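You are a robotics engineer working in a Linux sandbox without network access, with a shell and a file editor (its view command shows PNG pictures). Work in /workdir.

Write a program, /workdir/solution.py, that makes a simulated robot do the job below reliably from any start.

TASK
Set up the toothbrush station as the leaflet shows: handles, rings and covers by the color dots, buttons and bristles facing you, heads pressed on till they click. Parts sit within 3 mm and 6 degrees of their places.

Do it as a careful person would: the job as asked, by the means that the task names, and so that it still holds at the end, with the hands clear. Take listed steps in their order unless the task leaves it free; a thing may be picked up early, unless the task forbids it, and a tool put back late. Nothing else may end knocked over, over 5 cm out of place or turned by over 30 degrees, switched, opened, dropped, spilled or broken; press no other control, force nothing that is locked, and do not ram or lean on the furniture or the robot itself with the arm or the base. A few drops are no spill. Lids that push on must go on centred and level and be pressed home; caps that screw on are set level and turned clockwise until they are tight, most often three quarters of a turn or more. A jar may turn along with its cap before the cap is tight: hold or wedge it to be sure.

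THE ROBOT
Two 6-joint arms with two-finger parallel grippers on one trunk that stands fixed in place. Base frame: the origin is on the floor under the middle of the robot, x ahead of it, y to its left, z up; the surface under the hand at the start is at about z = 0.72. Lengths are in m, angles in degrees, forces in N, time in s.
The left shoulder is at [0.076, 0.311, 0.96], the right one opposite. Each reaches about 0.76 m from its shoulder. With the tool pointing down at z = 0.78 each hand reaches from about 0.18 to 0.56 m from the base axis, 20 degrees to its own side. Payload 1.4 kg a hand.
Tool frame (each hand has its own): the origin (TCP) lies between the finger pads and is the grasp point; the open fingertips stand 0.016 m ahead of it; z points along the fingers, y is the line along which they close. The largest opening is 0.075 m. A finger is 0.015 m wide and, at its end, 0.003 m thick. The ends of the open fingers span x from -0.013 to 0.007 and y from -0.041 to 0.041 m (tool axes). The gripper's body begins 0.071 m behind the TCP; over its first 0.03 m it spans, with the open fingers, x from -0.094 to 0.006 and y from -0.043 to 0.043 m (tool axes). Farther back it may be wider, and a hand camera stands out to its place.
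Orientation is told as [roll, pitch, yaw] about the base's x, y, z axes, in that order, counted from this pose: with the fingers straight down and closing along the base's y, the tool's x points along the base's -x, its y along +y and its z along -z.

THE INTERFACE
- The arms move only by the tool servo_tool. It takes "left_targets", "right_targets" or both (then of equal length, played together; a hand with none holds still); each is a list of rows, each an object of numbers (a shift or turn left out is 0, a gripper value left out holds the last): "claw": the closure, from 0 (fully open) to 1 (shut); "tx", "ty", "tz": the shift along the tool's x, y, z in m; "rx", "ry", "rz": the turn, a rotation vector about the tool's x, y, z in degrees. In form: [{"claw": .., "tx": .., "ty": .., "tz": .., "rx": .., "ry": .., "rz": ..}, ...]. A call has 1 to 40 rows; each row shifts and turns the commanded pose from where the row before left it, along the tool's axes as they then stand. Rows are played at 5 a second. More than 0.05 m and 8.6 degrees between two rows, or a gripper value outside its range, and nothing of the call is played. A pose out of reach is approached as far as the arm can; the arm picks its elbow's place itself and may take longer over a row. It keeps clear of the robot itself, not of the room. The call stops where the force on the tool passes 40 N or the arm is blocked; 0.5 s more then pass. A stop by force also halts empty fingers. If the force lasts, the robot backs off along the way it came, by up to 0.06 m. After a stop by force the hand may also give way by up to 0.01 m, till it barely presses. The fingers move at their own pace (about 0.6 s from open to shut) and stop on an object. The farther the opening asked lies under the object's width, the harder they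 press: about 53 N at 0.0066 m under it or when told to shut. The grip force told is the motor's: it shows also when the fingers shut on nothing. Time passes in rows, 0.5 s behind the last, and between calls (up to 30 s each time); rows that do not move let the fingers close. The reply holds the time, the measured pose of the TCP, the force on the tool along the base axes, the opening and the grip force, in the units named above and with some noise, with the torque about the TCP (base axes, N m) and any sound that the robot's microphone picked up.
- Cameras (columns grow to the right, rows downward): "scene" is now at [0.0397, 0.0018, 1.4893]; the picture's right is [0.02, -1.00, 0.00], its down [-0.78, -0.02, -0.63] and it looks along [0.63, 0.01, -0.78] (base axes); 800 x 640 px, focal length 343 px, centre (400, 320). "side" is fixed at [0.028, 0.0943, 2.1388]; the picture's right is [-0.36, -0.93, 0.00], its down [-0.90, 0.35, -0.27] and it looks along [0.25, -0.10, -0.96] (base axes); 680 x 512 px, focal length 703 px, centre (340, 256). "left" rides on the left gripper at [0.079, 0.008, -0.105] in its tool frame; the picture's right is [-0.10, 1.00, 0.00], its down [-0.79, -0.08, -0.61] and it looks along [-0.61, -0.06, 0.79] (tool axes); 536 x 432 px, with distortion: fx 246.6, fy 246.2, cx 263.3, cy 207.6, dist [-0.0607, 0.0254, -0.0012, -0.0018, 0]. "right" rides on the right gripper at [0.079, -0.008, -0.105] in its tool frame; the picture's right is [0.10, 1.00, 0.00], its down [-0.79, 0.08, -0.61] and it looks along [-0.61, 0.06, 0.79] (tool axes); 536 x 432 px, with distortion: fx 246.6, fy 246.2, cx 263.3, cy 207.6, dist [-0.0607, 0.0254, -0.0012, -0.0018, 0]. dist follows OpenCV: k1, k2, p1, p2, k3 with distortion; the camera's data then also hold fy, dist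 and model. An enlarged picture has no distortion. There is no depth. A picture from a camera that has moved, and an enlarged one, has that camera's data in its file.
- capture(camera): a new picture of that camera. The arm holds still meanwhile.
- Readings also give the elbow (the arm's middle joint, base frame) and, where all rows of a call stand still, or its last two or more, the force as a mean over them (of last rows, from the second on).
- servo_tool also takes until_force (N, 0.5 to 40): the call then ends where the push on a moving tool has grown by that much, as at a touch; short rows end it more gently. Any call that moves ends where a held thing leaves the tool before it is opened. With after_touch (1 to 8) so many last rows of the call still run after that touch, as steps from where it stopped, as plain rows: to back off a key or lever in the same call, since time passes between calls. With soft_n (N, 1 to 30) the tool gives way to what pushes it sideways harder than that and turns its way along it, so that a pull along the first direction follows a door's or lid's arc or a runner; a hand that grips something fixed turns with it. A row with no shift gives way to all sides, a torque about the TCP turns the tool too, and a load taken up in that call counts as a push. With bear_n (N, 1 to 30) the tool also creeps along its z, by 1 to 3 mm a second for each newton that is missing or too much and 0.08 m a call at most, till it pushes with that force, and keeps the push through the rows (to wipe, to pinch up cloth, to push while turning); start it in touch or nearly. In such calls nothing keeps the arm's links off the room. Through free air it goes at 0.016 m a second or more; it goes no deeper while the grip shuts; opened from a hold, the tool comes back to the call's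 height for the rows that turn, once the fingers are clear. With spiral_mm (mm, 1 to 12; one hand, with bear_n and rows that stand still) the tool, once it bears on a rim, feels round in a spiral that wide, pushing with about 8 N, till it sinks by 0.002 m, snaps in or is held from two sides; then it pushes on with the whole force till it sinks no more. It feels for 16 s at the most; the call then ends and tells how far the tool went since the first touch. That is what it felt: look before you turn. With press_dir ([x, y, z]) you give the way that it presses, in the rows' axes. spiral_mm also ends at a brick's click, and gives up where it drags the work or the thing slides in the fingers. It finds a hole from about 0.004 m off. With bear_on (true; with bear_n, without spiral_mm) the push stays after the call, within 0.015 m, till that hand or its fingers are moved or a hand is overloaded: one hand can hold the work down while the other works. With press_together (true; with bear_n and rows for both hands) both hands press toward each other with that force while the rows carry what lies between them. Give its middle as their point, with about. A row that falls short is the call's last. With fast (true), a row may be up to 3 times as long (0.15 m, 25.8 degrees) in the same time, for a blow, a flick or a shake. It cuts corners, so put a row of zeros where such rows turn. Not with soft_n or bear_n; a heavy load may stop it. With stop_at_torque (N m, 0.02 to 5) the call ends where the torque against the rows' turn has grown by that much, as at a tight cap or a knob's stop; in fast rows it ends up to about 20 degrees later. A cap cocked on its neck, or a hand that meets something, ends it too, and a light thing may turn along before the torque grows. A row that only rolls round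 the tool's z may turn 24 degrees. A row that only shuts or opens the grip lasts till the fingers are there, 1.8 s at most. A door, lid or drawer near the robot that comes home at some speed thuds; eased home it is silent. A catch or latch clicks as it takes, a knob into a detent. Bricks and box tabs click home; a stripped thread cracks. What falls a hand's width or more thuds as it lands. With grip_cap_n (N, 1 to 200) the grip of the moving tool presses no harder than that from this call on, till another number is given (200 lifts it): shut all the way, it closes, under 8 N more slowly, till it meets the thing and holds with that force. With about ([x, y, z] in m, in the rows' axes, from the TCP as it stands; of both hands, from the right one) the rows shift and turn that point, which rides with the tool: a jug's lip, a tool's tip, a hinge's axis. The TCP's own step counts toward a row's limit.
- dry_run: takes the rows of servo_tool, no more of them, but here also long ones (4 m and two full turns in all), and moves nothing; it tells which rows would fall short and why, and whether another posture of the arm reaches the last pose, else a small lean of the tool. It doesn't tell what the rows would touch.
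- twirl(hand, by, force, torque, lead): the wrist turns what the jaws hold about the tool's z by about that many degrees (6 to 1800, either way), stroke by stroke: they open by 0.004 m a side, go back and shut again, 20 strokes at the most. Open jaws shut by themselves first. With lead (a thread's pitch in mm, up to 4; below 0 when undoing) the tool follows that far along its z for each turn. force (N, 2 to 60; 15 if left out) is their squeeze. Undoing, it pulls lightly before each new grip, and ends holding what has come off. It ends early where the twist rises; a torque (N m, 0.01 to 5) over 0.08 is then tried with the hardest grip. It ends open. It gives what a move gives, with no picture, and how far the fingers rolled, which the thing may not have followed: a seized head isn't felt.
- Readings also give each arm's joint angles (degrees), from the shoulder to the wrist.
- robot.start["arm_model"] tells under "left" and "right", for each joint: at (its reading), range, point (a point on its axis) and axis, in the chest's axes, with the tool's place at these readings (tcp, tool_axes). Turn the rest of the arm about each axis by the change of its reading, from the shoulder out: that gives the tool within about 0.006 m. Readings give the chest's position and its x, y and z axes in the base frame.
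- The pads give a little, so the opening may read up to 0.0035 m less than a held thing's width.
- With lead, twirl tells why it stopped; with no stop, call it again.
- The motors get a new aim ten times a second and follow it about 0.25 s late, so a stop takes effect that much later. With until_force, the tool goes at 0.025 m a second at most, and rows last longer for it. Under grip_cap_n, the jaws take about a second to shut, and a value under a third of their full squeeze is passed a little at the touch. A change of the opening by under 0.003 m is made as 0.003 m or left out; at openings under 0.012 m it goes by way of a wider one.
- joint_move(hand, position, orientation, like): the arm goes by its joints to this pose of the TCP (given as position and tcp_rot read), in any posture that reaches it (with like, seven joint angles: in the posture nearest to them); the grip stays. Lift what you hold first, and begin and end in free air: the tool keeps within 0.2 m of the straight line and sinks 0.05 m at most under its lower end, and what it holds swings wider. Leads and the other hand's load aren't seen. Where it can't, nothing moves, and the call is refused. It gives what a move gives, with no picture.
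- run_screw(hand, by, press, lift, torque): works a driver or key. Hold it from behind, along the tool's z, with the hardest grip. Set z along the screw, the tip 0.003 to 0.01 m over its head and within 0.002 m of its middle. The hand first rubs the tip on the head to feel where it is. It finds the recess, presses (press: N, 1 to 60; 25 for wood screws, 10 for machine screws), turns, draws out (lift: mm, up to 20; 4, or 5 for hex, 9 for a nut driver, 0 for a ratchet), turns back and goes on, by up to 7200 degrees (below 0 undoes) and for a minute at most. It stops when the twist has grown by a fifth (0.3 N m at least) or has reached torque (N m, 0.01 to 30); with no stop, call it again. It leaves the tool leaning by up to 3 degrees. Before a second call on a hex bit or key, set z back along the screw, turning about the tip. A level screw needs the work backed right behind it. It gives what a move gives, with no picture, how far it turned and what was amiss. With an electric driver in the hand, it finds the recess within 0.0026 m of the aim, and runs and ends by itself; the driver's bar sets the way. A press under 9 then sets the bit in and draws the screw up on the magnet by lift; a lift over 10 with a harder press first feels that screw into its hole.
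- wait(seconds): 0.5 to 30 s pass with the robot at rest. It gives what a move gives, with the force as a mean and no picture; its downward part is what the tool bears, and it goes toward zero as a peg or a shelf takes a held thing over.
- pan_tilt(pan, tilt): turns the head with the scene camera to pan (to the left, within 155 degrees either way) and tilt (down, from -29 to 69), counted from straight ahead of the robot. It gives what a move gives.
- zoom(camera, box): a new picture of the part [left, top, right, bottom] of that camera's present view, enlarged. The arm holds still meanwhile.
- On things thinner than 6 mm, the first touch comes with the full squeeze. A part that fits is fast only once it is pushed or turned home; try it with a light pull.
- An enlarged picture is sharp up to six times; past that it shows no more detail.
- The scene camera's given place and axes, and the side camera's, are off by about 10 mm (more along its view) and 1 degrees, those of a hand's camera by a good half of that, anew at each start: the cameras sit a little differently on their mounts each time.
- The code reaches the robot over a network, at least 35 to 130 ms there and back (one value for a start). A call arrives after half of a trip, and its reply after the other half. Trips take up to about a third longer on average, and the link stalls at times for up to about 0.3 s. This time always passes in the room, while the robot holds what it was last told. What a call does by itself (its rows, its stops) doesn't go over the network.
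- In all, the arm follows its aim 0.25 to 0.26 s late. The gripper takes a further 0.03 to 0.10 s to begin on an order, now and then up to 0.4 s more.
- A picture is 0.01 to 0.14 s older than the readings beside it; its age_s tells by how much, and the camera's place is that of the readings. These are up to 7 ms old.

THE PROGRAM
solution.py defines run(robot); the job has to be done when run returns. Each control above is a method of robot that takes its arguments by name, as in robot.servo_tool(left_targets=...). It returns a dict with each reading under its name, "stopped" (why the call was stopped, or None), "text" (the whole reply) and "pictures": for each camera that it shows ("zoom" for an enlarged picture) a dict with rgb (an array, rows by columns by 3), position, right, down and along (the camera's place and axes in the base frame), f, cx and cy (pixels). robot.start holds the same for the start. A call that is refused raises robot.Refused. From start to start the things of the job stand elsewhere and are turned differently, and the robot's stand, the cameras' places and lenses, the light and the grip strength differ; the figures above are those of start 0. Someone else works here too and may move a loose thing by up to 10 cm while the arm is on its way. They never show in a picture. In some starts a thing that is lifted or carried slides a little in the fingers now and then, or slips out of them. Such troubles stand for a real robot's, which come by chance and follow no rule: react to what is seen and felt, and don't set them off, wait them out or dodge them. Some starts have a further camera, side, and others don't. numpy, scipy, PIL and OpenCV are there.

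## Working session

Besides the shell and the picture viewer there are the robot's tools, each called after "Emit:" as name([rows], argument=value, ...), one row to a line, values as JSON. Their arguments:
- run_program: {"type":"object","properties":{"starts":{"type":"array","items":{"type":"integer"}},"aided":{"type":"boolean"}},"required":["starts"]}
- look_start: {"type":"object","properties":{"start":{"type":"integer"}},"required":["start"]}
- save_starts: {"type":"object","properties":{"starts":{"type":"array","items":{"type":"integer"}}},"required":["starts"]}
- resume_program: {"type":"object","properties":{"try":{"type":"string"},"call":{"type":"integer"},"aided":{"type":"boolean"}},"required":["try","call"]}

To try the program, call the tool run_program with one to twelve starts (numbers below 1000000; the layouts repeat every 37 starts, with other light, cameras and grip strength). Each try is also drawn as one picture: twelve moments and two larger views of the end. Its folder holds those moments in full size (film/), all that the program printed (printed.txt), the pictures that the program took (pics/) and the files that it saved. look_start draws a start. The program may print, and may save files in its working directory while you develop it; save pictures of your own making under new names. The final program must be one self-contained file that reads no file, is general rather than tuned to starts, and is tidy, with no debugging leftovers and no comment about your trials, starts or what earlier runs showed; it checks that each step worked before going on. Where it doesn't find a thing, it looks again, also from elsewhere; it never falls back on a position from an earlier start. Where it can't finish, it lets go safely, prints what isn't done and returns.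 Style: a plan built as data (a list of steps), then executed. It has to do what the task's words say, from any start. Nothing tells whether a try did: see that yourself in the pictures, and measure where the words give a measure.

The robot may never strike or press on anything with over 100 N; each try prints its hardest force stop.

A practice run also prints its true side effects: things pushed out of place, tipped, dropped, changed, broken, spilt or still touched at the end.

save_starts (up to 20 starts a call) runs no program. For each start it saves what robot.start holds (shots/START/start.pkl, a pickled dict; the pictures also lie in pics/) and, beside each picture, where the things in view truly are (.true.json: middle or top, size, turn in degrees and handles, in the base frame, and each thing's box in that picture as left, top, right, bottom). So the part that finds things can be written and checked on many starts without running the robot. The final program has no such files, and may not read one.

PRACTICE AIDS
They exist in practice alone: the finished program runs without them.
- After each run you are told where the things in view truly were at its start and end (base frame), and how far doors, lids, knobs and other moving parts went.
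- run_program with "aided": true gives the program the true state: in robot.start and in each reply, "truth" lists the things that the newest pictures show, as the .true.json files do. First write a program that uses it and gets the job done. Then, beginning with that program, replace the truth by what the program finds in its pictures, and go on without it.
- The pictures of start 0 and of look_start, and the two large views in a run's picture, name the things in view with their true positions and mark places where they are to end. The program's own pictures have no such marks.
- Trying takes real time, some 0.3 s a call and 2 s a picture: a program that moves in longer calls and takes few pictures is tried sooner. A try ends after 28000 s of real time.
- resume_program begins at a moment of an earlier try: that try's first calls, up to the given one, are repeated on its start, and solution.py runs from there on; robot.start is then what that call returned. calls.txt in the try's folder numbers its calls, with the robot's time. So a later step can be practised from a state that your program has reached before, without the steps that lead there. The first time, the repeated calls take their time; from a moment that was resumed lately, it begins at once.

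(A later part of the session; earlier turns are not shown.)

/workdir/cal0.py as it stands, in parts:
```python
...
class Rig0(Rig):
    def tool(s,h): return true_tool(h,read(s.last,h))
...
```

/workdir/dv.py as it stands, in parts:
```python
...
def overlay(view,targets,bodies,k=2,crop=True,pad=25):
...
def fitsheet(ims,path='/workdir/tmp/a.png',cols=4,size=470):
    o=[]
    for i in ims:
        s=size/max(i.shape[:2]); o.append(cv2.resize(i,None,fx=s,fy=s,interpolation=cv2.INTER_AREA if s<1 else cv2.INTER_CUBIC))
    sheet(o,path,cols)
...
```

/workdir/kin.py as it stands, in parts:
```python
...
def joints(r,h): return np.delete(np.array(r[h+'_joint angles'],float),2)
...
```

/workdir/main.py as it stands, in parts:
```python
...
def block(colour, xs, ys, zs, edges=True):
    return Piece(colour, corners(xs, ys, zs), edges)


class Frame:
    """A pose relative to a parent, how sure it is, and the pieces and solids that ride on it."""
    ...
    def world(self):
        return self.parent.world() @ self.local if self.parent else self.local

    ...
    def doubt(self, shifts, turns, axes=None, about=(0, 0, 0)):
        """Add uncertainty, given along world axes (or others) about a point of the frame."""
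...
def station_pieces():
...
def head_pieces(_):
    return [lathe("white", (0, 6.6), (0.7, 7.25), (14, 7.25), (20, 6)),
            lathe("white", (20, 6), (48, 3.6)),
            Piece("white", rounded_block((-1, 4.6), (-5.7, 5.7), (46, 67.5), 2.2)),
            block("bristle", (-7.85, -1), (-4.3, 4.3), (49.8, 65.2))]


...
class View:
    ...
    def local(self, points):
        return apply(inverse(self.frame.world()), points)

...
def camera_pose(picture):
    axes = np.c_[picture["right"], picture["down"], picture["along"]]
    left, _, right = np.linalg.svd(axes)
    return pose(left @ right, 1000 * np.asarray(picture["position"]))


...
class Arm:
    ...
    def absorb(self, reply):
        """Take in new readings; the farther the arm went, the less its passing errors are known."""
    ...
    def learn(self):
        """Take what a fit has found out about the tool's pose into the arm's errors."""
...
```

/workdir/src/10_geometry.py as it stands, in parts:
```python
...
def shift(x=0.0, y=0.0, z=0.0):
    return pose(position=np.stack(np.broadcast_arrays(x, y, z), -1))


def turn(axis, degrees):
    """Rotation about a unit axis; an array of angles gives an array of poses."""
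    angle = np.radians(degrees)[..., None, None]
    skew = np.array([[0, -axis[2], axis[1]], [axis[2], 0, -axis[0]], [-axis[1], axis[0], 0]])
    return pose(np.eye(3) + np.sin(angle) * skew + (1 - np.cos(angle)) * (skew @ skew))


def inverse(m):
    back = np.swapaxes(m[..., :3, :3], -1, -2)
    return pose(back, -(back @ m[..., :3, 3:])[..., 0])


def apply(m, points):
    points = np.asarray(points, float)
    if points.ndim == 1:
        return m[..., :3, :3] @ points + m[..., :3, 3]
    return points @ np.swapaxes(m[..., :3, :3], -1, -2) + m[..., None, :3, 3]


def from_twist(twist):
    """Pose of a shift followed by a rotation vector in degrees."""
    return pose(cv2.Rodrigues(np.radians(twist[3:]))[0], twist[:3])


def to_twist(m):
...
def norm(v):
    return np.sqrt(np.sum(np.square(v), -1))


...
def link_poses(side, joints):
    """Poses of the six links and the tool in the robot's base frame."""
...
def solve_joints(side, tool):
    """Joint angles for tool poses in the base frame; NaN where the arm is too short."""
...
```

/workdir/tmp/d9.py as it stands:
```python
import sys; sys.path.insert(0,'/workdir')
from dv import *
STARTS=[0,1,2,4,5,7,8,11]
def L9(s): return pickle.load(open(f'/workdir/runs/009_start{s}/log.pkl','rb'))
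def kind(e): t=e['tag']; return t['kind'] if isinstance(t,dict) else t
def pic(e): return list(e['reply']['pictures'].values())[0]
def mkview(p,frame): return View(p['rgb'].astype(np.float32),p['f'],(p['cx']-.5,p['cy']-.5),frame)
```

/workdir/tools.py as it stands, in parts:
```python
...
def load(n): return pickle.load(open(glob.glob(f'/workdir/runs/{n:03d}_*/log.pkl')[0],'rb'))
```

View /workdir/tmp/a.png

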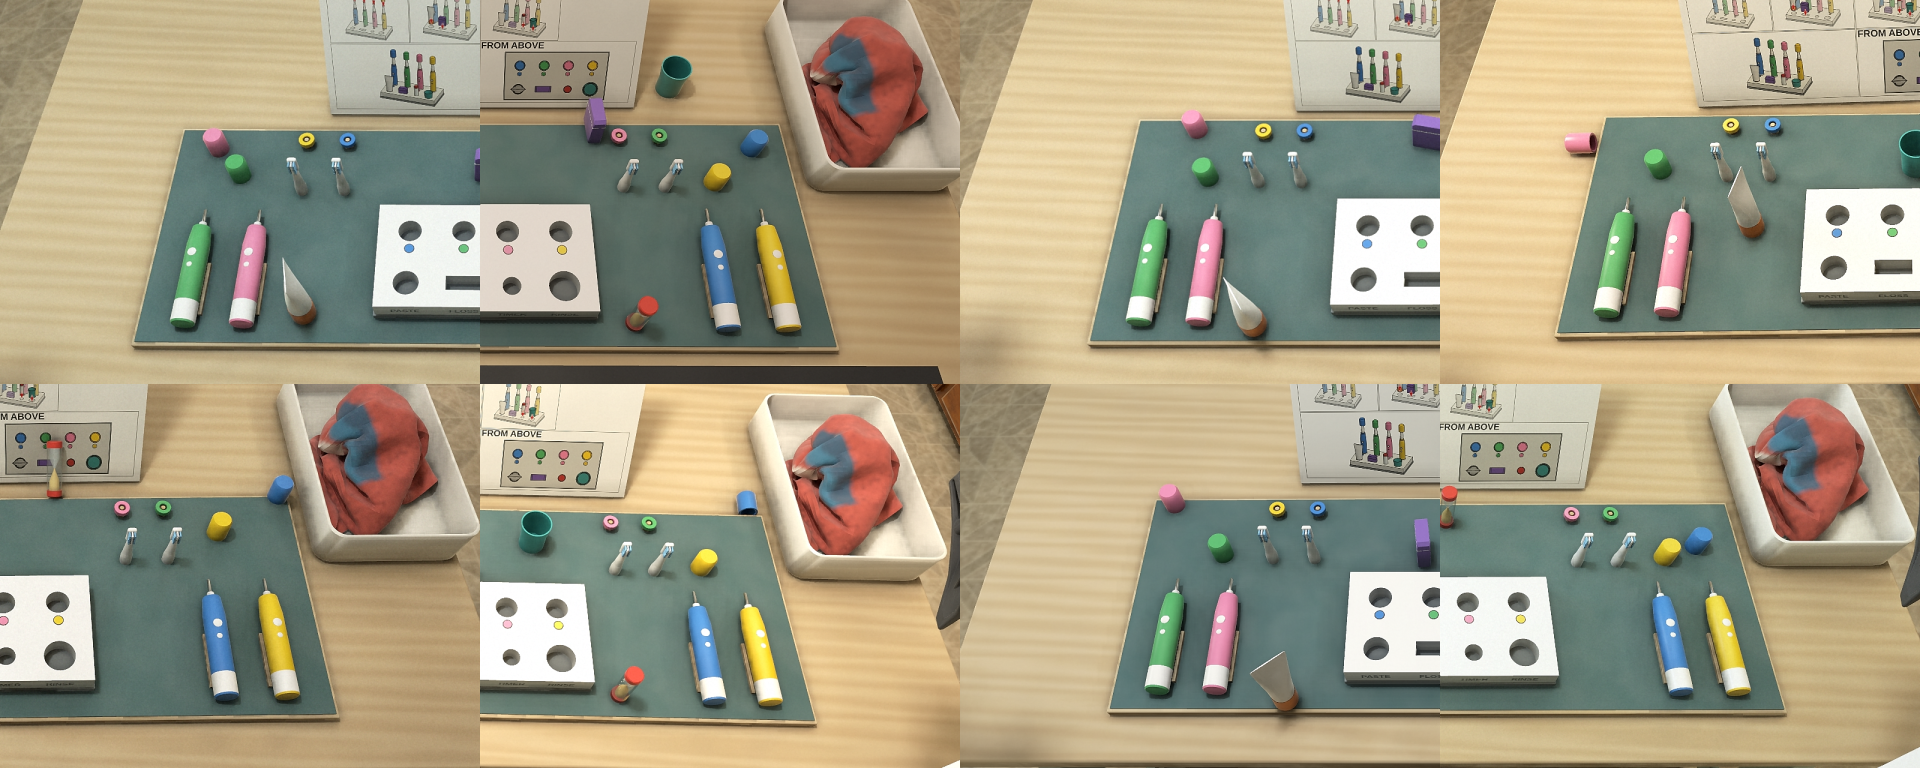

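View /workdir/tmp/b.png

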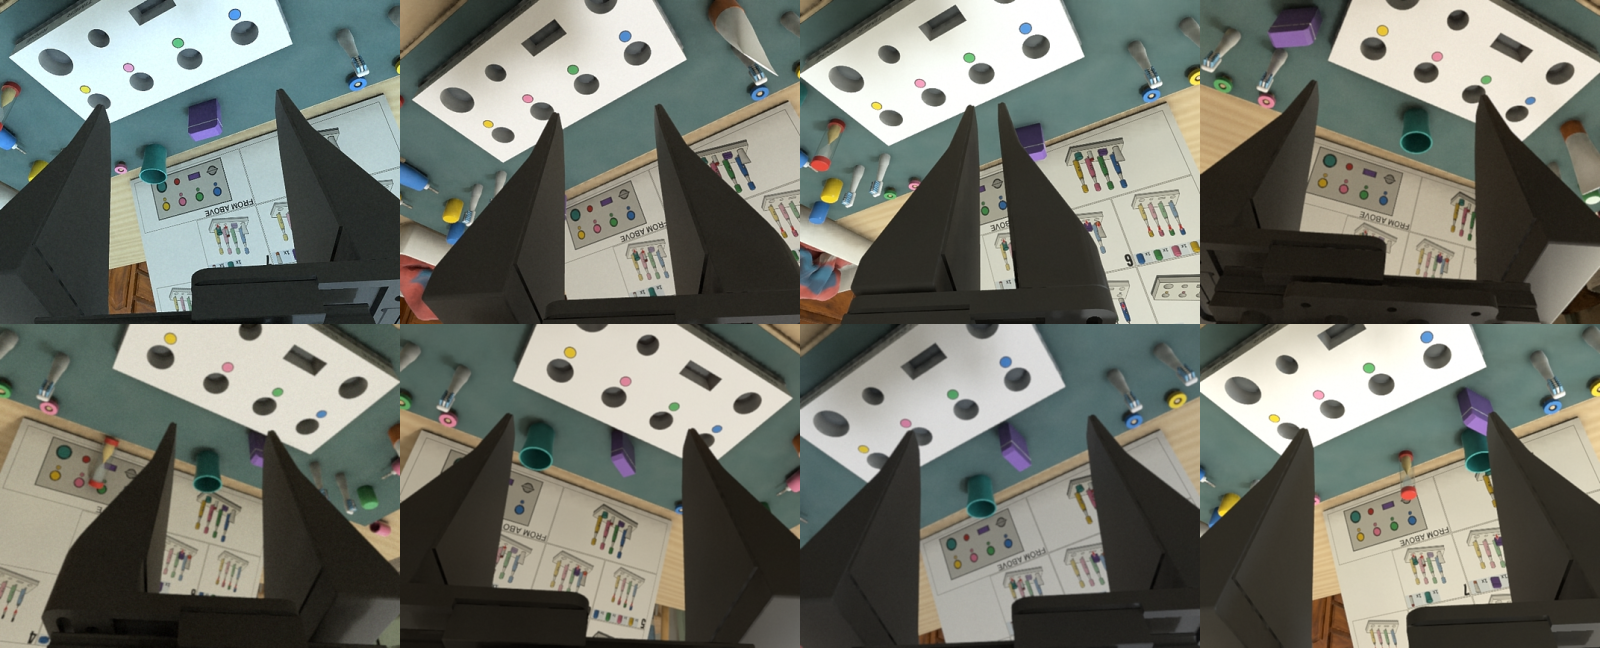

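```bash
cd /workdir; cat > tmp/c9.py <<'EOF'
from d9 import *
import json,glob
class Stub:
    def __init__(s,L): s.start=L[0]['start']; s.L=L
    def capture(s,camera): return {'pictures':{camera:s.start['pictures'][camera]}}
MAKE=dict(handle=handle_pieces,ring=ring_pieces,cover=cover_pieces,tube=tube_pieces,case=floss_pieces,timer=timer_pieces,cup=cup_pieces)
HH=dict(handle=73.4+2,ring=3,cover=15,tube=49,case=25,timer=35,cup=24)
def truth_parts(s,O):
    T={}
    for f in glob.glob(f'/workdir/shots/{s}/pics/*.true.json'):
        for t in json.load(open(f))['things']: T[t['name']]=t
    out=[]
    for n,t in T.items():
        k=n.split()[-1]; c=np.array(t['centre'])*1e3-O
        if k not in MAKE: continue
        if k=='handle': M=shift(-79,c[1],-21)@turn(Y,90)
        elif t['tilt']>5: continue
        else: M=shift(*c)@turn(Z,t['yaw']+(90 if k in('tube','case') else 0))@shift(z=-HH[k])
        f=Frame(M,pieces=MAKE[k](n.split()[0])); f.name=n; f.kind=k; out.append(f)
    for y in(233,181,-181,-233):
        f=Frame(shift(107,y,-34),pieces=head_pieces(0)); f.name='head'; f.kind='head'; out.append(f)
    return out
def scene_views(s,L):
    O=L[0]['O']; B=shift(*-O); st=Frame(pieces=station_pieces()); mat=Frame(pieces=[block('mat',(-100,200),(-400,400),(-34.1,-34))])
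    E=[e for e in L if kind(e) in('scene','tile','leaf','st')]; cam=Frame(B@camera_pose(pic(E[0]))); cam.doubt(10,1)
    V=[mkview(pic(e),cam) for e in E]
    fit(V[:1],[st,mat],[cam],[st,mat],40); cam.doubt(2,.2); r=fit(V[1:],[st,mat],[cam],[st,mat],3)
    return V,st,mat,r
if __name__=='__main__':
  out={}
  for s in STARTS:
    L=L9(s); O=L[0]['O']; B=shift(*-O); V,st,mat,r=scene_views(s,L); print(s,'scene',[round(x[0],2) for x in r.values()],to_twist(inverse(B@camera_pose(pic([e for e in L if kind(e)=='scene'][0])))@V[0].frame.local))
    parts=truth_parts(s,O); rec=[]
    for n in SIDES:
        a=Arm(Stub(L),n); a.base=B; sup=[]; inn=[]
        a.covariance[12:,12:]*=1
        for i,e in enumerate(L):
            if kind(e) in('look','finger') and e['tag']['hand']==n:
                a.absorb(e['tag']['reply']); a.tool.doubt(2.5,.5)
                v=mkview(pic(e),a.camera); bodies=[st,mat]+parts+a.fingers+[a.tool]; p0=a.tool.local.copy(); c0=a.tool.covariance.copy(); best=None
                for reach in ((45,30,60,20) if not sup else (10,25,45)):
                    a.tool.local=p0.copy(); a.tool.covariance=c0.copy()
                    fit([v],[st],[a.tool],bodies,reach); a.tool.doubt(2,.4); r=fit([v],[st,mat],[a.tool],bodies,3)
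                    if best is None or r[st][0]>best[0]: best=(r[st][0],r[st][1],a.tool.local.copy(),a.tool.covariance.copy())
                    if best[0]>.85: break
                a.tool.local,a.tool.covariance=best[2:]; sup.append(best[0]); inn.append(norm((inverse(p0)@a.tool.local)[:3,3]))
                rec.append(dict(i=i,hand=n,kind=kind(e),q=a.joints.copy(),cmd=e['tag'].get('cmd'),cam=a.camera.world().copy(),mount=a.camera.local.copy(),cov=best[3],sup=best[0],len=best[1],reply=e['tag']['reply']))
                if best[0]>.7: a.tool.doubt(1,.2); a.learn()
        print('  ',n,'support',np.sort(sup)[:5].round(2),'innov',np.round(inn[:1]+[np.median(inn[6:]),max(inn[6:])],1))
    out[s]=dict(rec=rec,O=O,scene=V[0].frame.local)
  pickle.dump(out,open('/workdir/tmp/c9.pkl','wb'))
EOF
cd tmp; time python c9.py
```

```text
0 scene [np.float64(1.0), np.float64(0.76)] [ -2.57  -9.6  -15.94   0.12  -0.14  -0.35]
   left support [0.56 0.84 0.92 0.95 0.96] innov [7.2 3.9 8.6]
   right support [0.88 0.94 0.97 0.97 0.97] innov [18.   6.3 12.6]
1 scene [np.float64(1.0), np.float64(0.71)] [ 0.62 -0.25 -5.97  0.76 -0.3  -0.06]
   left support [0.81 0.87 0.93 0.94 0.95] innov [11.   4.4 11.5]
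   right support [0.85 0.96 0.97 0.97 0.99] innov [18.1  6.3  9.5]
2 scene [np.float64(1.0), np.float64(0.91)] [ -0.84 -11.54 -12.1   -0.52  -0.    -0.08]
   left support [0.89 0.92 0.94 0.95 0.97] innov [ 5.5  5.5 10.6]
   right support [0.45 0.5  0.84 0.89 0.92] innov [ 7.2  7.6 17.7]
4 scene [np.float64(1.0), np.float64(0.78)] [ 2.75  9.8  -2.07  0.17  0.37  0.67]
   left support [0.91 0.94 0.94 0.96 0.97] innov [16.   9.1 14.2]
   right support [0.87 0.93 0.94 0.94 0.95] innov [17.   8.4 15.6]
5 scene [np.float64(1.0), np.float64(0.84)] [17.28  5.75 -2.46  0.14  0.29  0.62]
   left support [0.85 0.9  0.92 0.95 0.95] innov [11.6  6.2 12.3]
   right support [0.82 0.85 0.88 0.9  0.92] innov [ 5.7  7.6 15.8]
7 scene [np.float64(1.0), np.float64(0.92)] [ -2.96  -1.09 -22.02   0.01   0.54  -1.29]
   left support [0.81 0.83 0.85 0.86 0.86] innov [18.1  9.1 21.6]
   right support [0.97 0.97 0.99 0.99 0.99] innov [3.3 2.5 5.2]
8 scene [np.float64(1.0), np.float64(0.7)] [  0.48   3.69 -23.57  -0.4   -1.08   0.01]
   left support [0.94 0.95 0.96 0.98 0.99] innov [13.4  3.4 11.5]
   right support [0.87 0.91 0.92 0.98 0.98] innov [16.5  4.5  7.9]
11 scene [np.float64(1.0), np.float64(0.89)] [  3.63   4.13 -16.26   0.11  -0.01   0.13]
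   left support [0.85 0.9  0.91 0.92 0.94] innov [3.2 4.5 7.6]
   right support [0.82 0.89 0.9  0.91 0.94] innov [14.9  6.3 11.5]
real	0m37.633s
user	0m38.507s
sys	0m0.184s
```

```bash
cd /workdir/tmp; cat plot.py | head -20; cat > k9.py <<'EOF'
from d9 import *
from scipy.optimize import least_squares
D9=pickle.load(open('/workdir/tmp/c9.pkl','rb'))
AX=lambda s:[-s*Z,Y,Y,Y,-s*X,-s*Z]
def axes(side,q):
    L=link_poses(side,q); return [(l[...,:3,:3]@a,l[...,:3,3]) for l,a in zip(L[:6],AX(side))],L
def gravity(side,q,com=(-30,0,-100)):
    A,L=axes(side,q); M=[(1,1.2,(0,0,140)),(2,1.0,(-55,0,130)),(3,.45,(0,0,60)),(4,.4,(0,0,0)),(6,.75,com)]
    t=np.zeros(q.shape)
    for j,(a,p) in enumerate(A):
        for l,m,c in M:
            if l>=j: t[...,j]+=np.sum(a*np.cross((apply(L[l],np.array(c,float))-p)/1e3,[0,0,-9.81*m]),-1)
    return t
def data(s,n):
    R=[r for r in D9[s]['rec'] if r['hand']==n and r['kind']=='look' and r['sup']>.8]
    return np.array([r['q'] for r in R]),np.array([r['cmd'] for r in R]),np.array([r['cam'] for r in R]),R[0]['mount'],shift(*-D9[s]['O'])
def tw(M): r=M[...,:3,:3]; return np.concatenate([M[...,:3,3],np.degrees(np.stack([r[...,2,1]-r[...,1,2],r[...,0,2]-r[...,2,0],r[...,1,0]-r[...,0,1]],-1)/2)],-1)
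def solve(s,n,F,pri=None):
    """F: (N,6,k) features -> joint errors"""
    q,cmd,cam,mount,B=data(s,n); side=SIDES[n]; F=F(side,q,cmd); k=F.shape[-1]
    def model(x): return from_twist(x[:6])@B@link_poses(side,q+x[6:12]+F@x[18:])[-1]@mount@from_twist(x[12:18])
    P=np.r_[10,10,10,1,1,1,[3]*6,8,8,8,1,1,1,np.full(k,3.) if pri is None else pri]
    f=lambda x:np.r_[(tw(inverse(model(x))@cam)/(.7,.7,.7,.15,.15,.15)).ravel(),x/P]
    x=least_squares(f,np.zeros(18+k),loss='soft_l1').x; e=tw(inverse(model(x))@cam)
    dq=solve_joints(side,inverse(from_twist(x[:6])@B)@cam@inverse(mount@from_twist(x[12:18])))-q-x[6:12]
    return x,e,dq,q,cmd
def diag(v): return v[...,None]*np.eye(6)
if __name__=='__main__':
    for name,F in (('plain',lambda s,q,c:np.zeros((len(q),6,0))),('lag',lambda s,q,c:diag(c-q)),('grav',lambda s,q,c:diag(gravity(s,q))[...,1:]),('sgn',lambda s,q,c:diag(np.tanh(gravity(s,q)/.05))[...,3:]),
        ('all',lambda s,q,c:np.concatenate([diag(c-q),diag(gravity(s,q))[...,1:],diag(np.tanh(gravity(s,q)/.05))[...,3:]],-1))):
        print(name)
        for s in STARTS[:8 if name=='all' else 3]:
            for n in SIDES:
                x,e,dq,q,cmd=solve(s,n,F); print('  ',s,n[0],'%.2f %.2f'%(np.sqrt((e[:,:3]**2).sum(1).mean()),np.sqrt((e[:,3:]**2).sum(1).mean())),x[6:12],x[18:])
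EOF
python k9.py
```

```text
import sys; sys.path.insert(0,'/workdir')
from dv import *; import kin
def plot(series,W=520,H=260):
    im=np.full((H,W,3),255,np.uint8); allx=np.concatenate([s[0] for s in series]); ally=np.concatenate([s[1] for s in series])
    x0,x1,y0,y1=allx.min(),allx.max(),ally.min(),ally.max()
    f=lambda x,y:(int((x-x0)/(x1-x0+1e-9)*(W-50)+40),int((y1-y)/(y1-y0+1e-9)*(H-30)+10))
    for t in np.arange(np.ceil(y0),y1): cv2.line(im,f(x0,t),f(x1,t),(220,220,220)); cv2.putText(im,'%.0f'%t,(2,f(x0,t)[1]),0,.4,(0,0,0))
    for t in np.arange(np.ceil(x0),x1,max(1,round((x1-x0)/10))): cv2.line(im,f(t,y0),f(t,y1),(220,220,220)); cv2.putText(im,'%.0f'%t,(f(t,y0)[0],H-3),0,.4,(0,0,0))
    for x,y,c,ln in series:
        P=[f(a,b) for a,b in zip(x,y)]
        for i,p in enumerate(P):
            cv2.circle(im,p,2,c,-1)
            if ln and i: cv2.line(im,P[i-1],p,c,1)
    return im
if __name__=='__main__':
  ims=[]
  for s in(0,3):
    R=pickle.load(open(f'runs/006_start{s}/rec.pkl','rb'))
    C=np.array([r[1][-1] for r in R]); Q=np.array([kin.ik('left',kin.read(r[2],'left')) for r in R]); tag=np.array([r[0] for r in R]); m0=C.mean(0)
    k=(tag=='tri')|(tag=='creep'); r=np.flatnonzero(tag=='rand')
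plain
   0 l 1.47 0.35 [-0.12  0.51  0.32 -1.22 -0.49  0.56] []
   0 r 3.06 0.48 [-0.4   0.42  0.92  2.56 -1.25 -2.6 ] []
   1 l 1.77 0.34 [-0.79  0.34  0.82  2.39 -0.76 -4.14] []
   1 r 1.54 0.41 [ 0.25  0.57  0.11 -3.89  0.22  2.59] []
   2 l 1.89 0.35 [-0.04  0.2   0.78 -0.74  0.23 -0.01] []
   2 r 1.51 0.31 [-0.49  0.32  0.24  1.23 -1.05  3.43] []
lag
   0 l 1.03 0.23 [-0.08  0.95  0.16 -1.19 -0.46  0.5 ] [-0.42 -0.06 -0.04 -0.08 -0.17 -0.12]
   0 r 2.92 0.39 [-0.43  0.89  0.75  2.43 -1.3  -2.67] [-0.39 -0.06 -0.04 -0.13 -0.14 -0.09]
   1 l 1.27 0.22 [-0.8   0.73  0.56  2.49 -0.86 -4.22] [-0.43 -0.07 -0.07 -0.17 -0.18 -0.11]
   1 r 1.28 0.28 [ 0.34  0.83  0.05 -3.85  0.18  2.64] [-0.49 -0.02 -0.07 -0.16 -0.18 -0.08]
   2 l 1.57 0.28 [-0.07  0.62  0.52 -0.58  0.13 -0.08] [-0.5  -0.03 -0.05 -0.15 -0.18 -0.1 ]
   2 r 1.24 0.24 [-0.53  0.32  0.15  1.36 -1.07  3.38] [-0.45 -0.01 -0.08 -0.15 -0.1  -0.07]
grav
   0 l 1.37 0.25 [-0.19  0.48  0.46 -1.24 -0.65  0.55] [ 0.03 -0.01  0.34  1.12  2.02]
   0 r 2.98 0.38 [-0.4   0.14 -0.05  2.55 -1.33 -2.64] [ 0.05  0.19  0.41  0.92 -1.2 ]
   1 l 1.62 0.24 [-0.78  0.11  0.84  2.47 -0.8  -4.2 ] [ 0.04 -0.01  0.48  0.57  0.77]
   1 r 1.50 0.29 [ 0.27  0.51 -0.29 -3.94  0.07  2.58] [0.04 0.1  0.41 1.33 1.12]
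   2 l 1.76 0.30 [-0.08  0.19  0.44 -0.77  0.14 -0.04] [0.03 0.08 0.26 0.92 1.37]
   2 r 1.45 0.26 [-0.51  0.25 -0.24  1.22 -1.13  3.43] [0.04 0.1  0.33 0.79 0.22]
sgn
   0 l 1.40 0.28 [-0.15  0.75  0.48 -1.43 -0.6   0.58] [0.15 0.2  0.21]
   0 r 3.05 0.41 [-0.4   0.48  1.    2.41 -1.31 -2.62] [ 0.24  0.15 -0.04]
   1 l 1.57 0.27 [-0.82  0.5   0.76  2.31 -0.79 -4.28] [0.25 0.06 0.19]
   1 r 1.49 0.31 [ 0.23  0.78  0.19 -3.99  0.06  2.57] [0.18 0.22 0.21]
   2 l 1.87 0.29 [-0.09  0.38  0.82 -0.83  0.11 -0.06] [0.15 0.15 0.21]
   2 r 1.48 0.27 [-0.48  0.45  0.3   1.12 -1.06  3.45] [0.16 0.11 0.04]
all
   0 l 0.91 0.16 [-0.08  0.6   0.28 -1.22 -0.52  0.54] [-0.4  -0.06 -0.03 -0.04 -0.11 -0.09  0.03 -0.01  0.22  0.25  1.04  0.09  0.11 -0.04]
   0 r 2.78 0.29 [-0.41  0.42  0.08  2.48 -1.33 -2.68] [-0.36 -0.07  0.01 -0.1  -0.09 -0.08  0.06  0.14  0.07  0.49  1.75  0.14  0.09 -0.22]
   1 l 1.13 0.15 [-0.79  0.41  0.52  2.52 -0.82 -4.26] [-0.4  -0.09 -0.04 -0.07 -0.15 -0.09  0.04  0.01  0.25 -0.02 -1.35  0.09  0.06  0.08]
   1 r 1.27 0.22 [ 0.34  0.72 -0.25 -3.96  0.1   2.62] [-0.48 -0.03 -0.05 -0.04 -0.09 -0.06  0.02  0.07  0.24  0.61  1.38  0.07  0.08 -0.02]
   2 l 1.54 0.21 [-0.09  0.44  0.29 -0.62  0.02 -0.09] [-0.47 -0.04 -0.01 -0.1  -0.08 -0.09  0.03  0.06  0.04  0.54  4.06  0.13  0.1  -0.27]
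   2 r 1.08 0.18 [-0.54  0.05 -0.29  1.23 -1.08  3.37] [-0.46 -0.11 -0.11 -0.15 -0.1  -0.06  0.05  0.1   0.12  0.08  1.65  0.12  0.05 -0.08]
   4 l 1.20 0.19 [ 0.73 -0.04 -0.06 -1.16  2.51 -0.18] [-0.43 -0.04 -0.04 -0.07 -0.14 -0.04  0.03  0.05  0.17  0.58  0.67  0.04  0.01 -0.08]
   4 r 1.53 0.22 [-0.25  0.57  0.62  3.37  0.04  3.48] [-0.41 -0.04 -0.   -0.11 -0.11 -0.14  0.01 -0.03  0.22  0.56  1.44  0.11  0.06 -0.19]
   5 l 1.73 0.17 [-0.39  0.76 -0.3   3.4  -0.9  -0.61] [-0.41 -0.05 -0.   -0.02 -0.1  -0.09  0.03 -0.01  0.42  0.57  1.65  0.06  0.05 -0.21]
   5 r 1.92 0.34 [ 0.55  0.67  0.48 -2.68  0.95  1.15] [-0.42 -0.01  0.02 -0.03 -0.18 -0.09  0.03 -0.04  0.25 -0.26 -2.2   0.06  0.13  0.13]
   7 l 2.06 0.23 [0.16 1.11 0.24 0.94 1.69 0.52] [-0.37 -0.05 -0.01 -0.06 -0.08 -0.07  0.03  0.03  0.25  0.15 -0.35  0.1   0.18  0.05]
   7 r 1.15 0.20 [-0.12  0.35  0.33  0.8  -0.04  0.63] [-0.42 -0.08 -0.    0.07 -0.12 -0.04  0.02  0.03  0.23  0.99  2.17  0.17 -0.03 -0.1 ]
   8 l 3.96 0.24 [ 0.51  0.01 -0.45  5.38  3.31 -0.83] [-0.48 -0.09  0.03  0.01 -0.13 -0.09  0.04  0.03  0.16  0.87 -0.65  0.21 -0.03 -0.02]
   8 r 1.11 0.20 [ 0.17  0.85  0.12 -3.76 -0.3   0.41] [-0.36 -0.05 -0.03 -0.05 -0.09 -0.07  0.04  0.04  0.32  0.46 -1.43  0.06  0.07  0.14]
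   11 l 0.96 0.17 [ 0.12  0.47  0.3  -0.08  0.89  0.38] [-0.46 -0.04 -0.03 -0.04 -0.17 -0.04  0.01  0.03  0.21 -0.01 -1.11  0.1   0.1   0.06]
   11 r 1.22 0.21 [-0.68  1.08  0.49  0.14 -2.16  1.92] [-0.37 -0.05 -0.04 -0.07 -0.07 -0.08  0.02  0.02  0.22  0.74  0.79  0.1   0.1  -0.07]
```

```bash
cd /workdir/tmp; cat > k9b.py <<'EOF'
from k9 import *
LAGK=np.array([-.42,-.06,-.03,-.07,-.12,-.08]); GK=np.array([0,.035,.03,.25,.55,.8])
def known(side,q,c): g=gravity(side,q); return LAGK*(c-q)+GK*g+np.array([0,0,0,.1,.08,0])*np.tanh(g/.05)
def chain(side,q,geo):
    q=np.moveaxis(q,-1,0); M=shift(*SHOULDER*(1,side,1))@turn(Z,-side*q[0])
    for i,step in enumerate((shift(x=SHOULDER_OFFSET)@turn(Y,q[1]),shift(z=UPPER_ARM)@turn(Y,q[2]),shift(-ELBOW_OFFSET,0,FOREARM)@turn(Y,q[3]),shift(z=WRIST)@turn(X,-side*(q[4]-90)),turn(Z,-side*q[5]))):
        M=M@from_twist(geo[i])@step
    return M@shift(*TOOL)
def solve2(s,n,mode):
    q,cmd,cam,mount,B=data(s,n); side=SIDES[n]; k0=known(side,q,cmd); qm=q.mean(0)
    F={'gain':diag(q-qm)/57,'sin':np.concatenate([diag(np.sin(np.radians(q))),diag(np.cos(np.radians(q)))],-1),'sin2':np.concatenate([diag(np.sin(np.radians(2*q))),diag(np.cos(np.radians(2*q)))],-1)}.get(mode,np.zeros((len(q),6,0)))
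    k={'len':15,'rot':15,'geo':30,'warp':9,'scale':1}.get(mode,F.shape[-1])
    def model(x):
        geo=np.zeros((5,6)); y=x[18:]
        if mode=='len': geo[:,:3]=y.reshape(5,3)
        if mode=='rot': geo[:,3:]=y.reshape(5,3)
        if mode=='geo': geo=y.reshape(5,6)
        M=from_twist(x[:6])@B@chain(side,q+k0+x[6:12]+(F@y if F.shape[-1] else 0),geo)@mount@from_twist(x[12:18])
        if mode=='warp': M[:,:3,3]+=M[:,:3,3]@y.reshape(3,3)/100
        if mode=='scale': M[:,:3,3]*=1+y/100
        return M
    P=np.r_[10,10,10,1,1,1,[3]*6,8,8,8,1,1,1,np.full(k,3.)]
    f=lambda x:np.r_[(tw(inverse(model(x))@cam)/(.5,.5,.5,.12,.12,.12)).ravel(),x/P]
    x=least_squares(f,np.zeros(18+k),loss='soft_l1').x; return x,tw(inverse(model(x))@cam),cam
if __name__=='__main__':
  for mode in('none','gain','sin','sin2','len','rot','warp','scale'):
    o=''
    for s,n in((8,'left'),(0,'right'),(7,'left'),(5,'right'),(5,'left'),(2,'left')):
        x,e,cam=solve2(s,n,mode); o+=' | %.2f %.2f'%(np.sqrt((e[:,:3]**2).sum(1).mean()),np.sqrt((e[:,3:]**2).sum(1).mean()))
        if mode=='none' and s==8: print(e.T.round(1))
    print(mode,o)
EOF
python k9b.py
```

```text
[[  1.5  -0.6   1.1  -8.1  -1.4  11.5   0.3   0.4  -7.9   0.4   0.9  -1.4   0.   -0.3  -0.6   0.2   1.9   0.3   0.2  -0.6   1.    0.8  -0.5  -0.1  -0.5  -0.6  -0.5   0.3   0.5  -1.1]
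 [ -1.1  -0.5   0.    1.4  -1.1  -3.5   0.3  -0.1  -1.9  -0.1   1.3  -0.3   1.5   0.2  -0.2   0.2  -2.8   1.3   1.6  -0.    0.5  -0.6  -0.3  -0.2   1.8   0.   -0.9   2.3   0.    0.5]
 [  0.7   0.8  -0.4  -3.3   0.7 -10.    0.7  -0.2  -4.2   0.3   0.6   1.8  -0.1   0.2   0.6   0.7  -5.1  -0.1   0.3   0.2  -0.1  -0.1  -0.2  -0.4   0.1  -0.7   0.1  -1.3   0.5  -0.6]
 [ -0.3  -0.1   0.    0.   -0.1   0.3   0.1   0.    0.1   0.2   0.2  -0.2  -0.1  -0.1  -0.1  -0.1   0.2   0.2   0.   -0.2  -0.1   0.   -0.1  -0.3   0.2   0.1   0.    0.1  -0.2   0.1]
 [ -0.2   0.2  -0.1  -0.1   0.2   0.2  -0.2   0.2  -0.1  -0.   -0.2   0.2  -0.1   0.   -0.   -0.1  -0.2  -0.2  -0.   -0.    0.    0.    0.4   0.    0.    0.2  -0.   -0.    0.1   0.2]
 [ -0.1   0.3  -0.   -0.2   0.1  -0.    0.1  -0.1  -0.2  -0.2  -0.1  -0.    0.    0.1  -0.3   0.1  -0.1   0.1   0.    0.1   0.1   0.1   0.3  -0.1   0.    0.    0.1   0.   -0.1  -0.1]]
none  | 4.04 0.25 | 2.90 0.33 | 2.08 0.24 | 1.89 0.41 | 1.79 0.19 | 1.56 0.24
gain  | 3.97 0.23 | 2.84 0.34 | 2.07 0.23 | 1.85 0.37 | 1.74 0.18 | 1.53 0.23
sin  | 3.06 0.29 | 2.71 0.31 | 2.05 0.23 | 1.78 0.29 | 1.66 0.17 | 1.52 0.22
sin2  | 3.15 0.28 | 2.73 0.31 | 2.04 0.23 | 1.84 0.35 | 1.69 0.18 | 1.51 0.22
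len  | 3.25 0.25 | 2.80 0.33 | 2.05 0.24 | 1.85 0.40 | 1.65 0.19 | 1.45 0.24
rot  | 3.91 0.24 | 2.76 0.32 | 2.04 0.22 | 1.91 0.39 | 1.73 0.19 | 1.53 0.24
warp  | 3.02 0.24 | 2.52 0.33 | 2.03 0.23 | 1.72 0.40 | 1.69 0.19 | 1.49 0.24
scale  | 3.63 0.25 | 2.91 0.33 | 2.06 0.24 | 1.89 0.41 | 1.79 0.19 | 1.56 0.24
```

```bash
cd /workdir/tmp; cat > k9c.py <<'EOF'
from k9b import *
for s,n in((8,'left'),(0,'right')):
    x,e,cam=solve2(s,n,'none'); q,cmd,cam,mount,B=data(s,n); print(x)
    true=inverse(B)@cam@inverse(mount@from_twist(x[12:18])); rd=link_poses(SIDES[n],q)[-1]
    ew=np.einsum('nij,nj->ni',cam[:,:3,:3],e[:,:3]); d=true[:,:3,3]-rd[:,:3,3]
    for i in np.argsort(-norm(ew))[:12]: print(q[i].round(0),'tcp',rd[i,:3,3].round(0),'true-read',d[i].round(1),'%.1f'%norm(d[i]),'resid',ew[i].round(1))
    print(np.sort(norm(d)).round(0))
EOF
python k9c.py
```

```text
[18.4  -5.81  1.37  0.16 -0.61 -0.26  0.53  0.03 -0.34  5.33  3.24 -0.8  -1.26 -1.4  -0.09 -0.08 -0.13  0.06]
[ 51.  65.  22.  78. 101.  85.] tcp [ 405. -144.  907.] true-read [-8.9 22.2 -6.3] 24.8 resid [-14.4   5.8   1.7]
[ 30.  48.  40.  74.  80. -41.] tcp [496.  49. 966.] true-read [-8.1 13.7 -2.6] 16.1 resid [-8.7  2.8  0.5]
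[ 20.  50.  48.  57.  76. -76.] tcp [592. 112. 924.] true-read [-9.1  9.5 -5.5] 14.2 resid [-8.1  3.4  0.6]
[53. 49. 40. 75. 92. 49.] tcp [ 341. -113.  956.] true-read [ 2.2 19.2 -4.6] 19.9 resid [-5.2  3.   1.1]
[ 29. -29. 123.  44.  90. -20.] tcp [ 302.  180. 1028.] true-read [ 1.5  9.8 -7.2] 12.2 resid [-0.7  0.   2.6]
[ -0.  17. 101.  47.  28.  55.] tcp [ 409.  138. 1026.] true-read [  6.4  -7.4 -11.2] 14.9 resid [ 1.7 -1.5 -0.3]
[ 16. -20. 144.   5.  52.  80.] tcp [ 312.   87. 1004.] true-read [ 10.   -0.7 -19.9] 22.3 resid [-0.5 -0.5 -1.9]
[  4.  23.  76.  72.  61. -92.] tcp [470. 229. 989.] true-read [-4.7  0.1 -5.5] 7.3 resid [-1.2  0.2 -1.5]
[11.  4. 90. 77. 83.  8.] tcp [ 332.  219. 1024.] true-read [-2.5  4.4  1.5] 5.3 resid [ 1.3 -0.7  1.2]
[ 36.  35.  52.  72.  91. -22.] tcp [ 443.   46. 1014.] true-read [ 1.7  9.6 -1.7] 9.9 resid [ 1.2 -0.8  0.7]
[31. 23. 77. 80. 89.  2.] tcp [342. 125. 979.] true-read [ 4.7 10.7  5. ] 12.7 resid [ 1.3 -0.8  0.6]
[21. 20. 92. 68. 89. 11.] tcp [352. 177. 933.] true-read [2.2 8.6 6.1] 10.7 resid [ 1.2 -0.4  0.9]
[ 3.  5.  7.  7.  9. 10. 11. 12. 12. 12. 12. 12. 13. 13. 14. 14. 15. 15. 16. 17. 17. 17. 18. 19. 19. 20. 22. 25. 26. 28.]
[13.84  1.05 13.09  0.25 -1.14  0.31 -0.46  0.7   0.71  2.34 -1.41 -2.71 -3.74 -0.19 -7.81  0.05  0.04 -0.1 ]
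[  26.   56.   33.   77.   80. -107.] tcp [567. -71. 941.] true-read [-9.4  2.2 -7.2] 12.1 resid [-8.1  8.1 -4.3]
[  1.  56.  42.  78.  40. -93.] tcp [ 566. -191.  916.] true-read [-4.9  6.7  2.1] 8.6 resid [-5.1  4.9 -1.8]
[ -2.  16. 115.   9.  76. -97.] tcp [ 540. -318.  913.] true-read [ 0.3  5.7 -8.6] 10.3 resid [ 1.3  2.  -1.8]
[ 29.  12. 134. -25. 108. -89.] tcp [ 496. -165.  931.] true-read [ 3.2 -2.3 -7.6] 8.6 resid [-0.4 -2.  -1.8]
[ -4.  36.  82.  79.  30. 100.] tcp [ 462. -164.  996.] true-read [2.9 0.4 9.4] 9.9 resid [-1.6  0.4  1.3]
[  44.   39.   66.   72.   84. -101.] tcp [408.   2. 920.] true-read [ 0.5 -8.7 -0.2] 8.7 resid [-1.7  0.7  0.5]
[  8.  25. 108.  55.  16.  -2.] tcp [ 326. -104.  959.] true-read [ 6.1 -4.3  8.3] 11.1 resid [ 1.1 -0.3  1.1]
[-21. -15. 150. -13.  41. -67.] tcp [ 412. -328.  955.] true-read [ 2.7  4.7 -6.1] 8.2 resid [ 0.4 -0.2 -1.5]
[ 34. -12. 150.  11. 133. -69.] tcp [ 344. -279.  926.] true-read [ 4.2 -5.  -1.9] 6.8 resid [ 0.4 -1.2  0.8]
[ 33.  12. 100.  47.  66.  69.] tcp [325.  -5. 981.] true-read [-0.4 -9.9 -0.6] 9.9 resid [0.8 0.2 1.2]
[ 26.  21.  87.  81.  93. -31.] tcp [ 335. -201.  958.] true-read [ 1.6 -5.3  6.7] 8.7 resid [0.9 0.3 1.1]
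[ -8.   5. 159. -72.  56. -98.] tcp [ 469. -299. 1005.] true-read [ 6.7  3.2 -8.3] 11.2 resid [-1.3  0.5  0.3]
[ 3.  3.  4.  5.  5.  5.  5.  6.  6.  7.  7.  7.  8.  8.  8.  8.  9.  9.  9.  9. 10. 10. 10. 10. 10. 11. 11. 12. 12. 13.]
```

```bash
cd /workdir/tmp; cat > k9c.py <<'EOF'
from k9b import *
A=[]
for s in STARTS:
  for n in SIDES:
    x,e,cam=solve2(s,n,'none'); q,cmd,cam,mount,B=data(s,n)
    R=[r for r in D9[s]['rec'] if r['hand']==n and r['kind']=='look' and r['sup']>.8]
    ew=np.einsum('nij,nj->ni',cam[:,:3,:3],e[:,:3])
    for i in np.flatnonzero(norm(ew)>4.5):
        g=np.delete(R[i]['reply'][n+'_joint angles'],2); print(s,n[0],q[i].round(0),'cmd-q',(cmd-q)[i].round(1),'given-q',abs(g-q[i]).max().round(1),'resid',ew[i].round(1),'off',x[6:12].round(1),x[:3].round(0))
    A+=[np.c_[q,norm(ew)]]
A=np.vstack(A)
for j in (1,2,3):
    o=np.argsort(A[:,j]); print(j,[(int(np.median(c[:,j])),round(float(c[:,6].mean()),1)) for c in np.array_split(A[o],12)])
EOF
python k9c.py
```

```text
0 r [  1.  56.  42.  78.  40. -93.] cmd-q [-0.6  1.4 -0.8  0.8 -1.4 -0.9] given-q 0.1 resid [-5.1  4.9 -1.8] off [-0.5  0.7  0.7  2.3 -1.4 -2.7] [14.  1. 13.]
0 r [  26.   56.   33.   77.   80. -107.] cmd-q [ 0.4 -1.5 -0.9 -0.2  0.9 -0.6] given-q 0.7 resid [-8.1  8.1 -4.3] off [-0.5  0.7  0.7  2.3 -1.4 -2.7] [14.  1. 13.]
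2 l [ 26.  26.  99.  77. 101. -18.] cmd-q [-0.5  0.8 -0.5  0.7 -0.7  0.7] given-q 0.1 resid [ 5.7 -0.3  2.1] off [-0.1  0.4  0.5 -0.7  0.  -0.1] [ 1.  0. 10.]
5 l [ -10.    5.  149.  -53.   35. -110.] cmd-q [-0.3  0.1  0.8 -1.1 -0.8 -0.9] given-q 0.1 resid [ 2.2 -2.9 -7.2] off [-0.4  0.7 -0.5  3.5 -0.9 -0.6] [12.  1.  6.]
5 r [ 16.  15. 156. -68.   9.  98.] cmd-q [-0.3  0.2  0.5 -0.  -1.1  0.1] given-q 0.7 resid [4.  1.7 5.7] off [ 0.5  0.7  0.2 -2.9  0.9  1.1] [-7. -1. 13.]
7 l [ 22.  -8. 105.  53.  92. -19.] cmd-q [-0.4 -1.3  1.5 -1.5  1.   0.8] given-q 0.1 resid [ 4.6 -0.3 -7.8] off [0.1 1.2 0.3 0.9 1.7 0.5] [ 7. -2. 13.]
7 l [ 44.  37.  52.  70.  92. 106.] cmd-q [ 0.3  0.9 -0.4  0.4  0.7  0.4] given-q 0.1 resid [-4.8  0.1 -0.5] off [0.1 1.2 0.3 0.9 1.7 0.5] [ 7. -2. 13.]
8 l [ 20.  50.  48.  57.  76. -76.] cmd-q [ 0.3  2.3 -2.5  1.8  0.7 -0.7] given-q 0.1 resid [-8.1  3.4  0.6] off [ 0.5  0.  -0.3  5.3  3.2 -0.8] [18. -6.  1.]
8 l [ 51.  65.  22.  78. 101.  85.] cmd-q [ 0.4  1.   0.6 -0.6  1.   0.8] given-q 0.1 resid [-14.4   5.8   1.7] off [ 0.5  0.  -0.3  5.3  3.2 -0.8] [18. -6.  1.]
8 l [ 30.  48.  40.  74.  80. -41.] cmd-q [ 0.4  0.7  0.6 -0.1 -0.7 -0.4] given-q 0.2 resid [-8.7  2.8  0.5] off [ 0.5  0.  -0.3  5.3  3.2 -0.8] [18. -6.  1.]
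8 l [53. 49. 40. 75. 92. 49.] cmd-q [ 0.4  1.3 -0.5  0.6  0.5  0.5] given-q 0.1 resid [-5.2  3.   1.1] off [ 0.5  0.  -0.3  5.3  3.2 -0.8] [18. -6.  1.]
1 [(-27, 1.2), (-13, 1.0), (-7, 1.3), (-1, 0.9), (4, 1.2), (10, 0.9), (15, 1.2), (20, 1.1), (26, 1.2), (32, 1.0), (38, 1.0), (48, 2.4)]
2 [(47, 2.5), (64, 1.0), (75, 0.9), (86, 1.0), (95, 1.2), (102, 1.1), (109, 1.3), (117, 1.0), (125, 1.1), (133, 0.9), (142, 0.9), (151, 1.6)]
3 [(-25, 1.4), (5, 1.2), (20, 1.0), (35, 0.9), (48, 1.2), (57, 1.1), (63, 1.0), (67, 1.0), (70, 1.3), (75, 1.6), (78, 1.9), (80, 1.1)]
```

```bash
cd /workdir/tmp; cat > k9d.py <<'EOF'
from k9b import *
def jac(side,q):
    A,L=axes(side,q); p=L[-1][...,:3,3]
    return np.stack([np.concatenate([np.cross(a,p-o)/1e3,a],-1) for a,o in A],-1)
def solve3(s,n,lam,w,base=1.):
    q,cmd,cam,mount,B=data(s,n); side=SIDES[n]; k0=known(side,q,cmd)
    J=jac(side,q)*np.r_[1,1,1,w,w,w][:,None]; G=np.degrees(np.swapaxes(J,1,2)@np.linalg.inv(J@np.swapaxes(J,1,2)+lam**2*np.eye(6)))[...,:3]/1e3
    model=lambda x:from_twist(x[:6])@B@link_poses(side,q+k0+x[6:12]+G@x[18:])[-1]@mount@from_twist(x[12:18])
    P=np.r_[base*np.r_[10,10,10,1,1,1],[3]*6,8,8,8,1,1,1,15,15,15]
    f=lambda x:np.r_[(tw(inverse(model(x))@cam)/(.5,.5,.5,.12,.12,.12)).ravel(),x/P]
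    x=least_squares(f,np.zeros(21),loss='soft_l1').x; return x,tw(inverse(model(x))@cam)
if __name__=='__main__':
  for lam,w in((.01,1),(.02,1),(.04,1),(.07,1),(.04,.3),(.02,.3),(.04,.1)):
    o=''
    for s,n in((8,'left'),(0,'right'),(7,'left'),(5,'right'),(5,'left'),(2,'left')):
        x,e=solve3(s,n,lam,w); o+=' | %.2f %.2f'%(np.sqrt((e[:,:3]**2).sum(1).mean()),np.sqrt((e[:,3:]**2).sum(1).mean()))
        if s==8: y=x
    print(lam,w,o,y[:3].round(0),y[18:].round(0))
EOF
python k9d.py
```

```text
0.01 1  | 2.80 0.25 | 2.58 0.33 | 2.03 0.23 | 1.89 0.40 | 1.76 0.20 | 1.54 0.24 [-2. -3. 15.] [ 24.  -1. -11.]
0.02 1  | 2.55 0.25 | 2.61 0.33 | 2.03 0.23 | 1.85 0.41 | 1.76 0.20 | 1.53 0.24 [-5. -1. 16.] [ 28.  -3. -11.]
0.04 1  | 2.55 0.26 | 2.82 0.33 | 2.04 0.23 | 1.89 0.41 | 1.76 0.20 | 1.52 0.24 [-6. -1. 19.] [ 31.  -4. -13.]
0.07 1  | 3.16 0.26 | 2.88 0.33 | 2.04 0.23 | 1.90 0.41 | 1.74 0.20 | 1.53 0.24 [15. -5. -5.] [ 6. -3. 10.]
0.04 0.3  | 3.45 0.31 | 2.94 0.32 | 2.04 0.23 | 1.86 0.41 | 1.74 0.19 | 1.52 0.24 [13. -5. -2.] [ 7. -2.  5.]
0.02 0.3  | 2.52 0.36 | 2.90 0.33 | 2.03 0.23 | 1.82 0.40 | 1.77 0.20 | 1.52 0.24 [-7.  1. 19.] [ 31.  -5. -12.]
0.04 0.1  | 4.05 0.25 | 2.93 0.32 | 2.06 0.23 | 1.87 0.41 | 1.74 0.19 | 1.54 0.24 [19. -6. -1.] [-1.  1.  2.]
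```

```bash
cd /workdir/tmp; cat > k9e.py <<'EOF'
from k9d import *
from c9 import *
ims=[]
for s,n,q0 in((7,'left',[22,-8,105,53,92,-19]),(2,'left',[26,26,99,77,101,-18]),(5,'left',[-10,5,149,-53,35,-110])):
    L=L9(s); r=[r for r in D9[s]['rec'] if r['hand']==n and abs(r['q']-q0).max()<1][0]; st=Frame(pieces=station_pieces()); mat=Frame(pieces=[block('mat',(-100,200),(-400,400),(-34.1,-34))])
    v=mkview(pic(L[r['i']]),Frame(r['cam'])); ims.append(overlay(v,[st,mat],[st,mat],crop=False)); print(r['sup'],np.sqrt(np.diag(r['cov'])))
fitsheet(ims,cols=3,size=520)
# pooled known terms
rows=[];ys=[]
for s in STARTS:
  for n in SIDES:
    x,e,dq,q,cmd=solve(s,n,lambda s,q,c:np.concatenate([diag(c-q),diag(gravity(s,q))[...,1:]],-1))
    ok=(q[:,2]>55)&(abs(q[:,4]-90)<60)&(norm(e[:,:3])<4); A,L=axes(SIDES[n],q); p=apply(L[6],np.array([-30,0,-100.]))
    g=np.stack([-np.cross(a,p-o)[:,2]/1e3 for a,o in A],-1)
    rows.append(np.stack([cmd-q,np.tanh((cmd-q)/.25),g],-1)[ok]); ys.append(dq[ok])
for j in range(6):
    F=np.vstack([r[:,j]-r[:,j].mean(0) for r in rows]); y=np.concatenate([d[:,j]-d[:,j].mean() for d in ys]); c=np.linalg.lstsq(F,y,rcond=1e-6)[0]
    c2=np.linalg.lstsq(F[:,1:],y,rcond=1e-6)[0]
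    print(j,c.round(3),'%.3f -> %.3f'%(y.std(),(y-F@c).std()),c2.round(3),'%.3f'%(y-F[:,1:]@c2).std())
EOF
python k9e.py
```

```text
0.8770944086965599 [0.36 0.3  0.44 0.06 0.08 0.03]
0.9765164322093859 [1.23 0.51 1.64 0.2  0.23 0.12]
0.9499999905688729 [1.15 2.   2.   0.17 0.13 0.26]
0 [ 0.05 -0.23  0.  ] 0.228 -> 0.139 [-0.21  0.  ] 0.139
1 [-0.04  0.01  0.69] 0.219 -> 0.213 [-0.04  0.72] 0.213
2 [-0.12  0.11  1.  ] 0.323 -> 0.319 [-0.01  1.02] 0.321
3 [ 0.06 -0.11  2.71] 0.354 -> 0.316 [-0.06  2.65] 0.317
4 [ 0.06 -0.14  7.7 ] 0.266 -> 0.161 [-0.09  7.3 ] 0.161
5 [ 0.05 -0.08 -4.04] 0.159 -> 0.152 [-0.05 -4.09] 0.152
```

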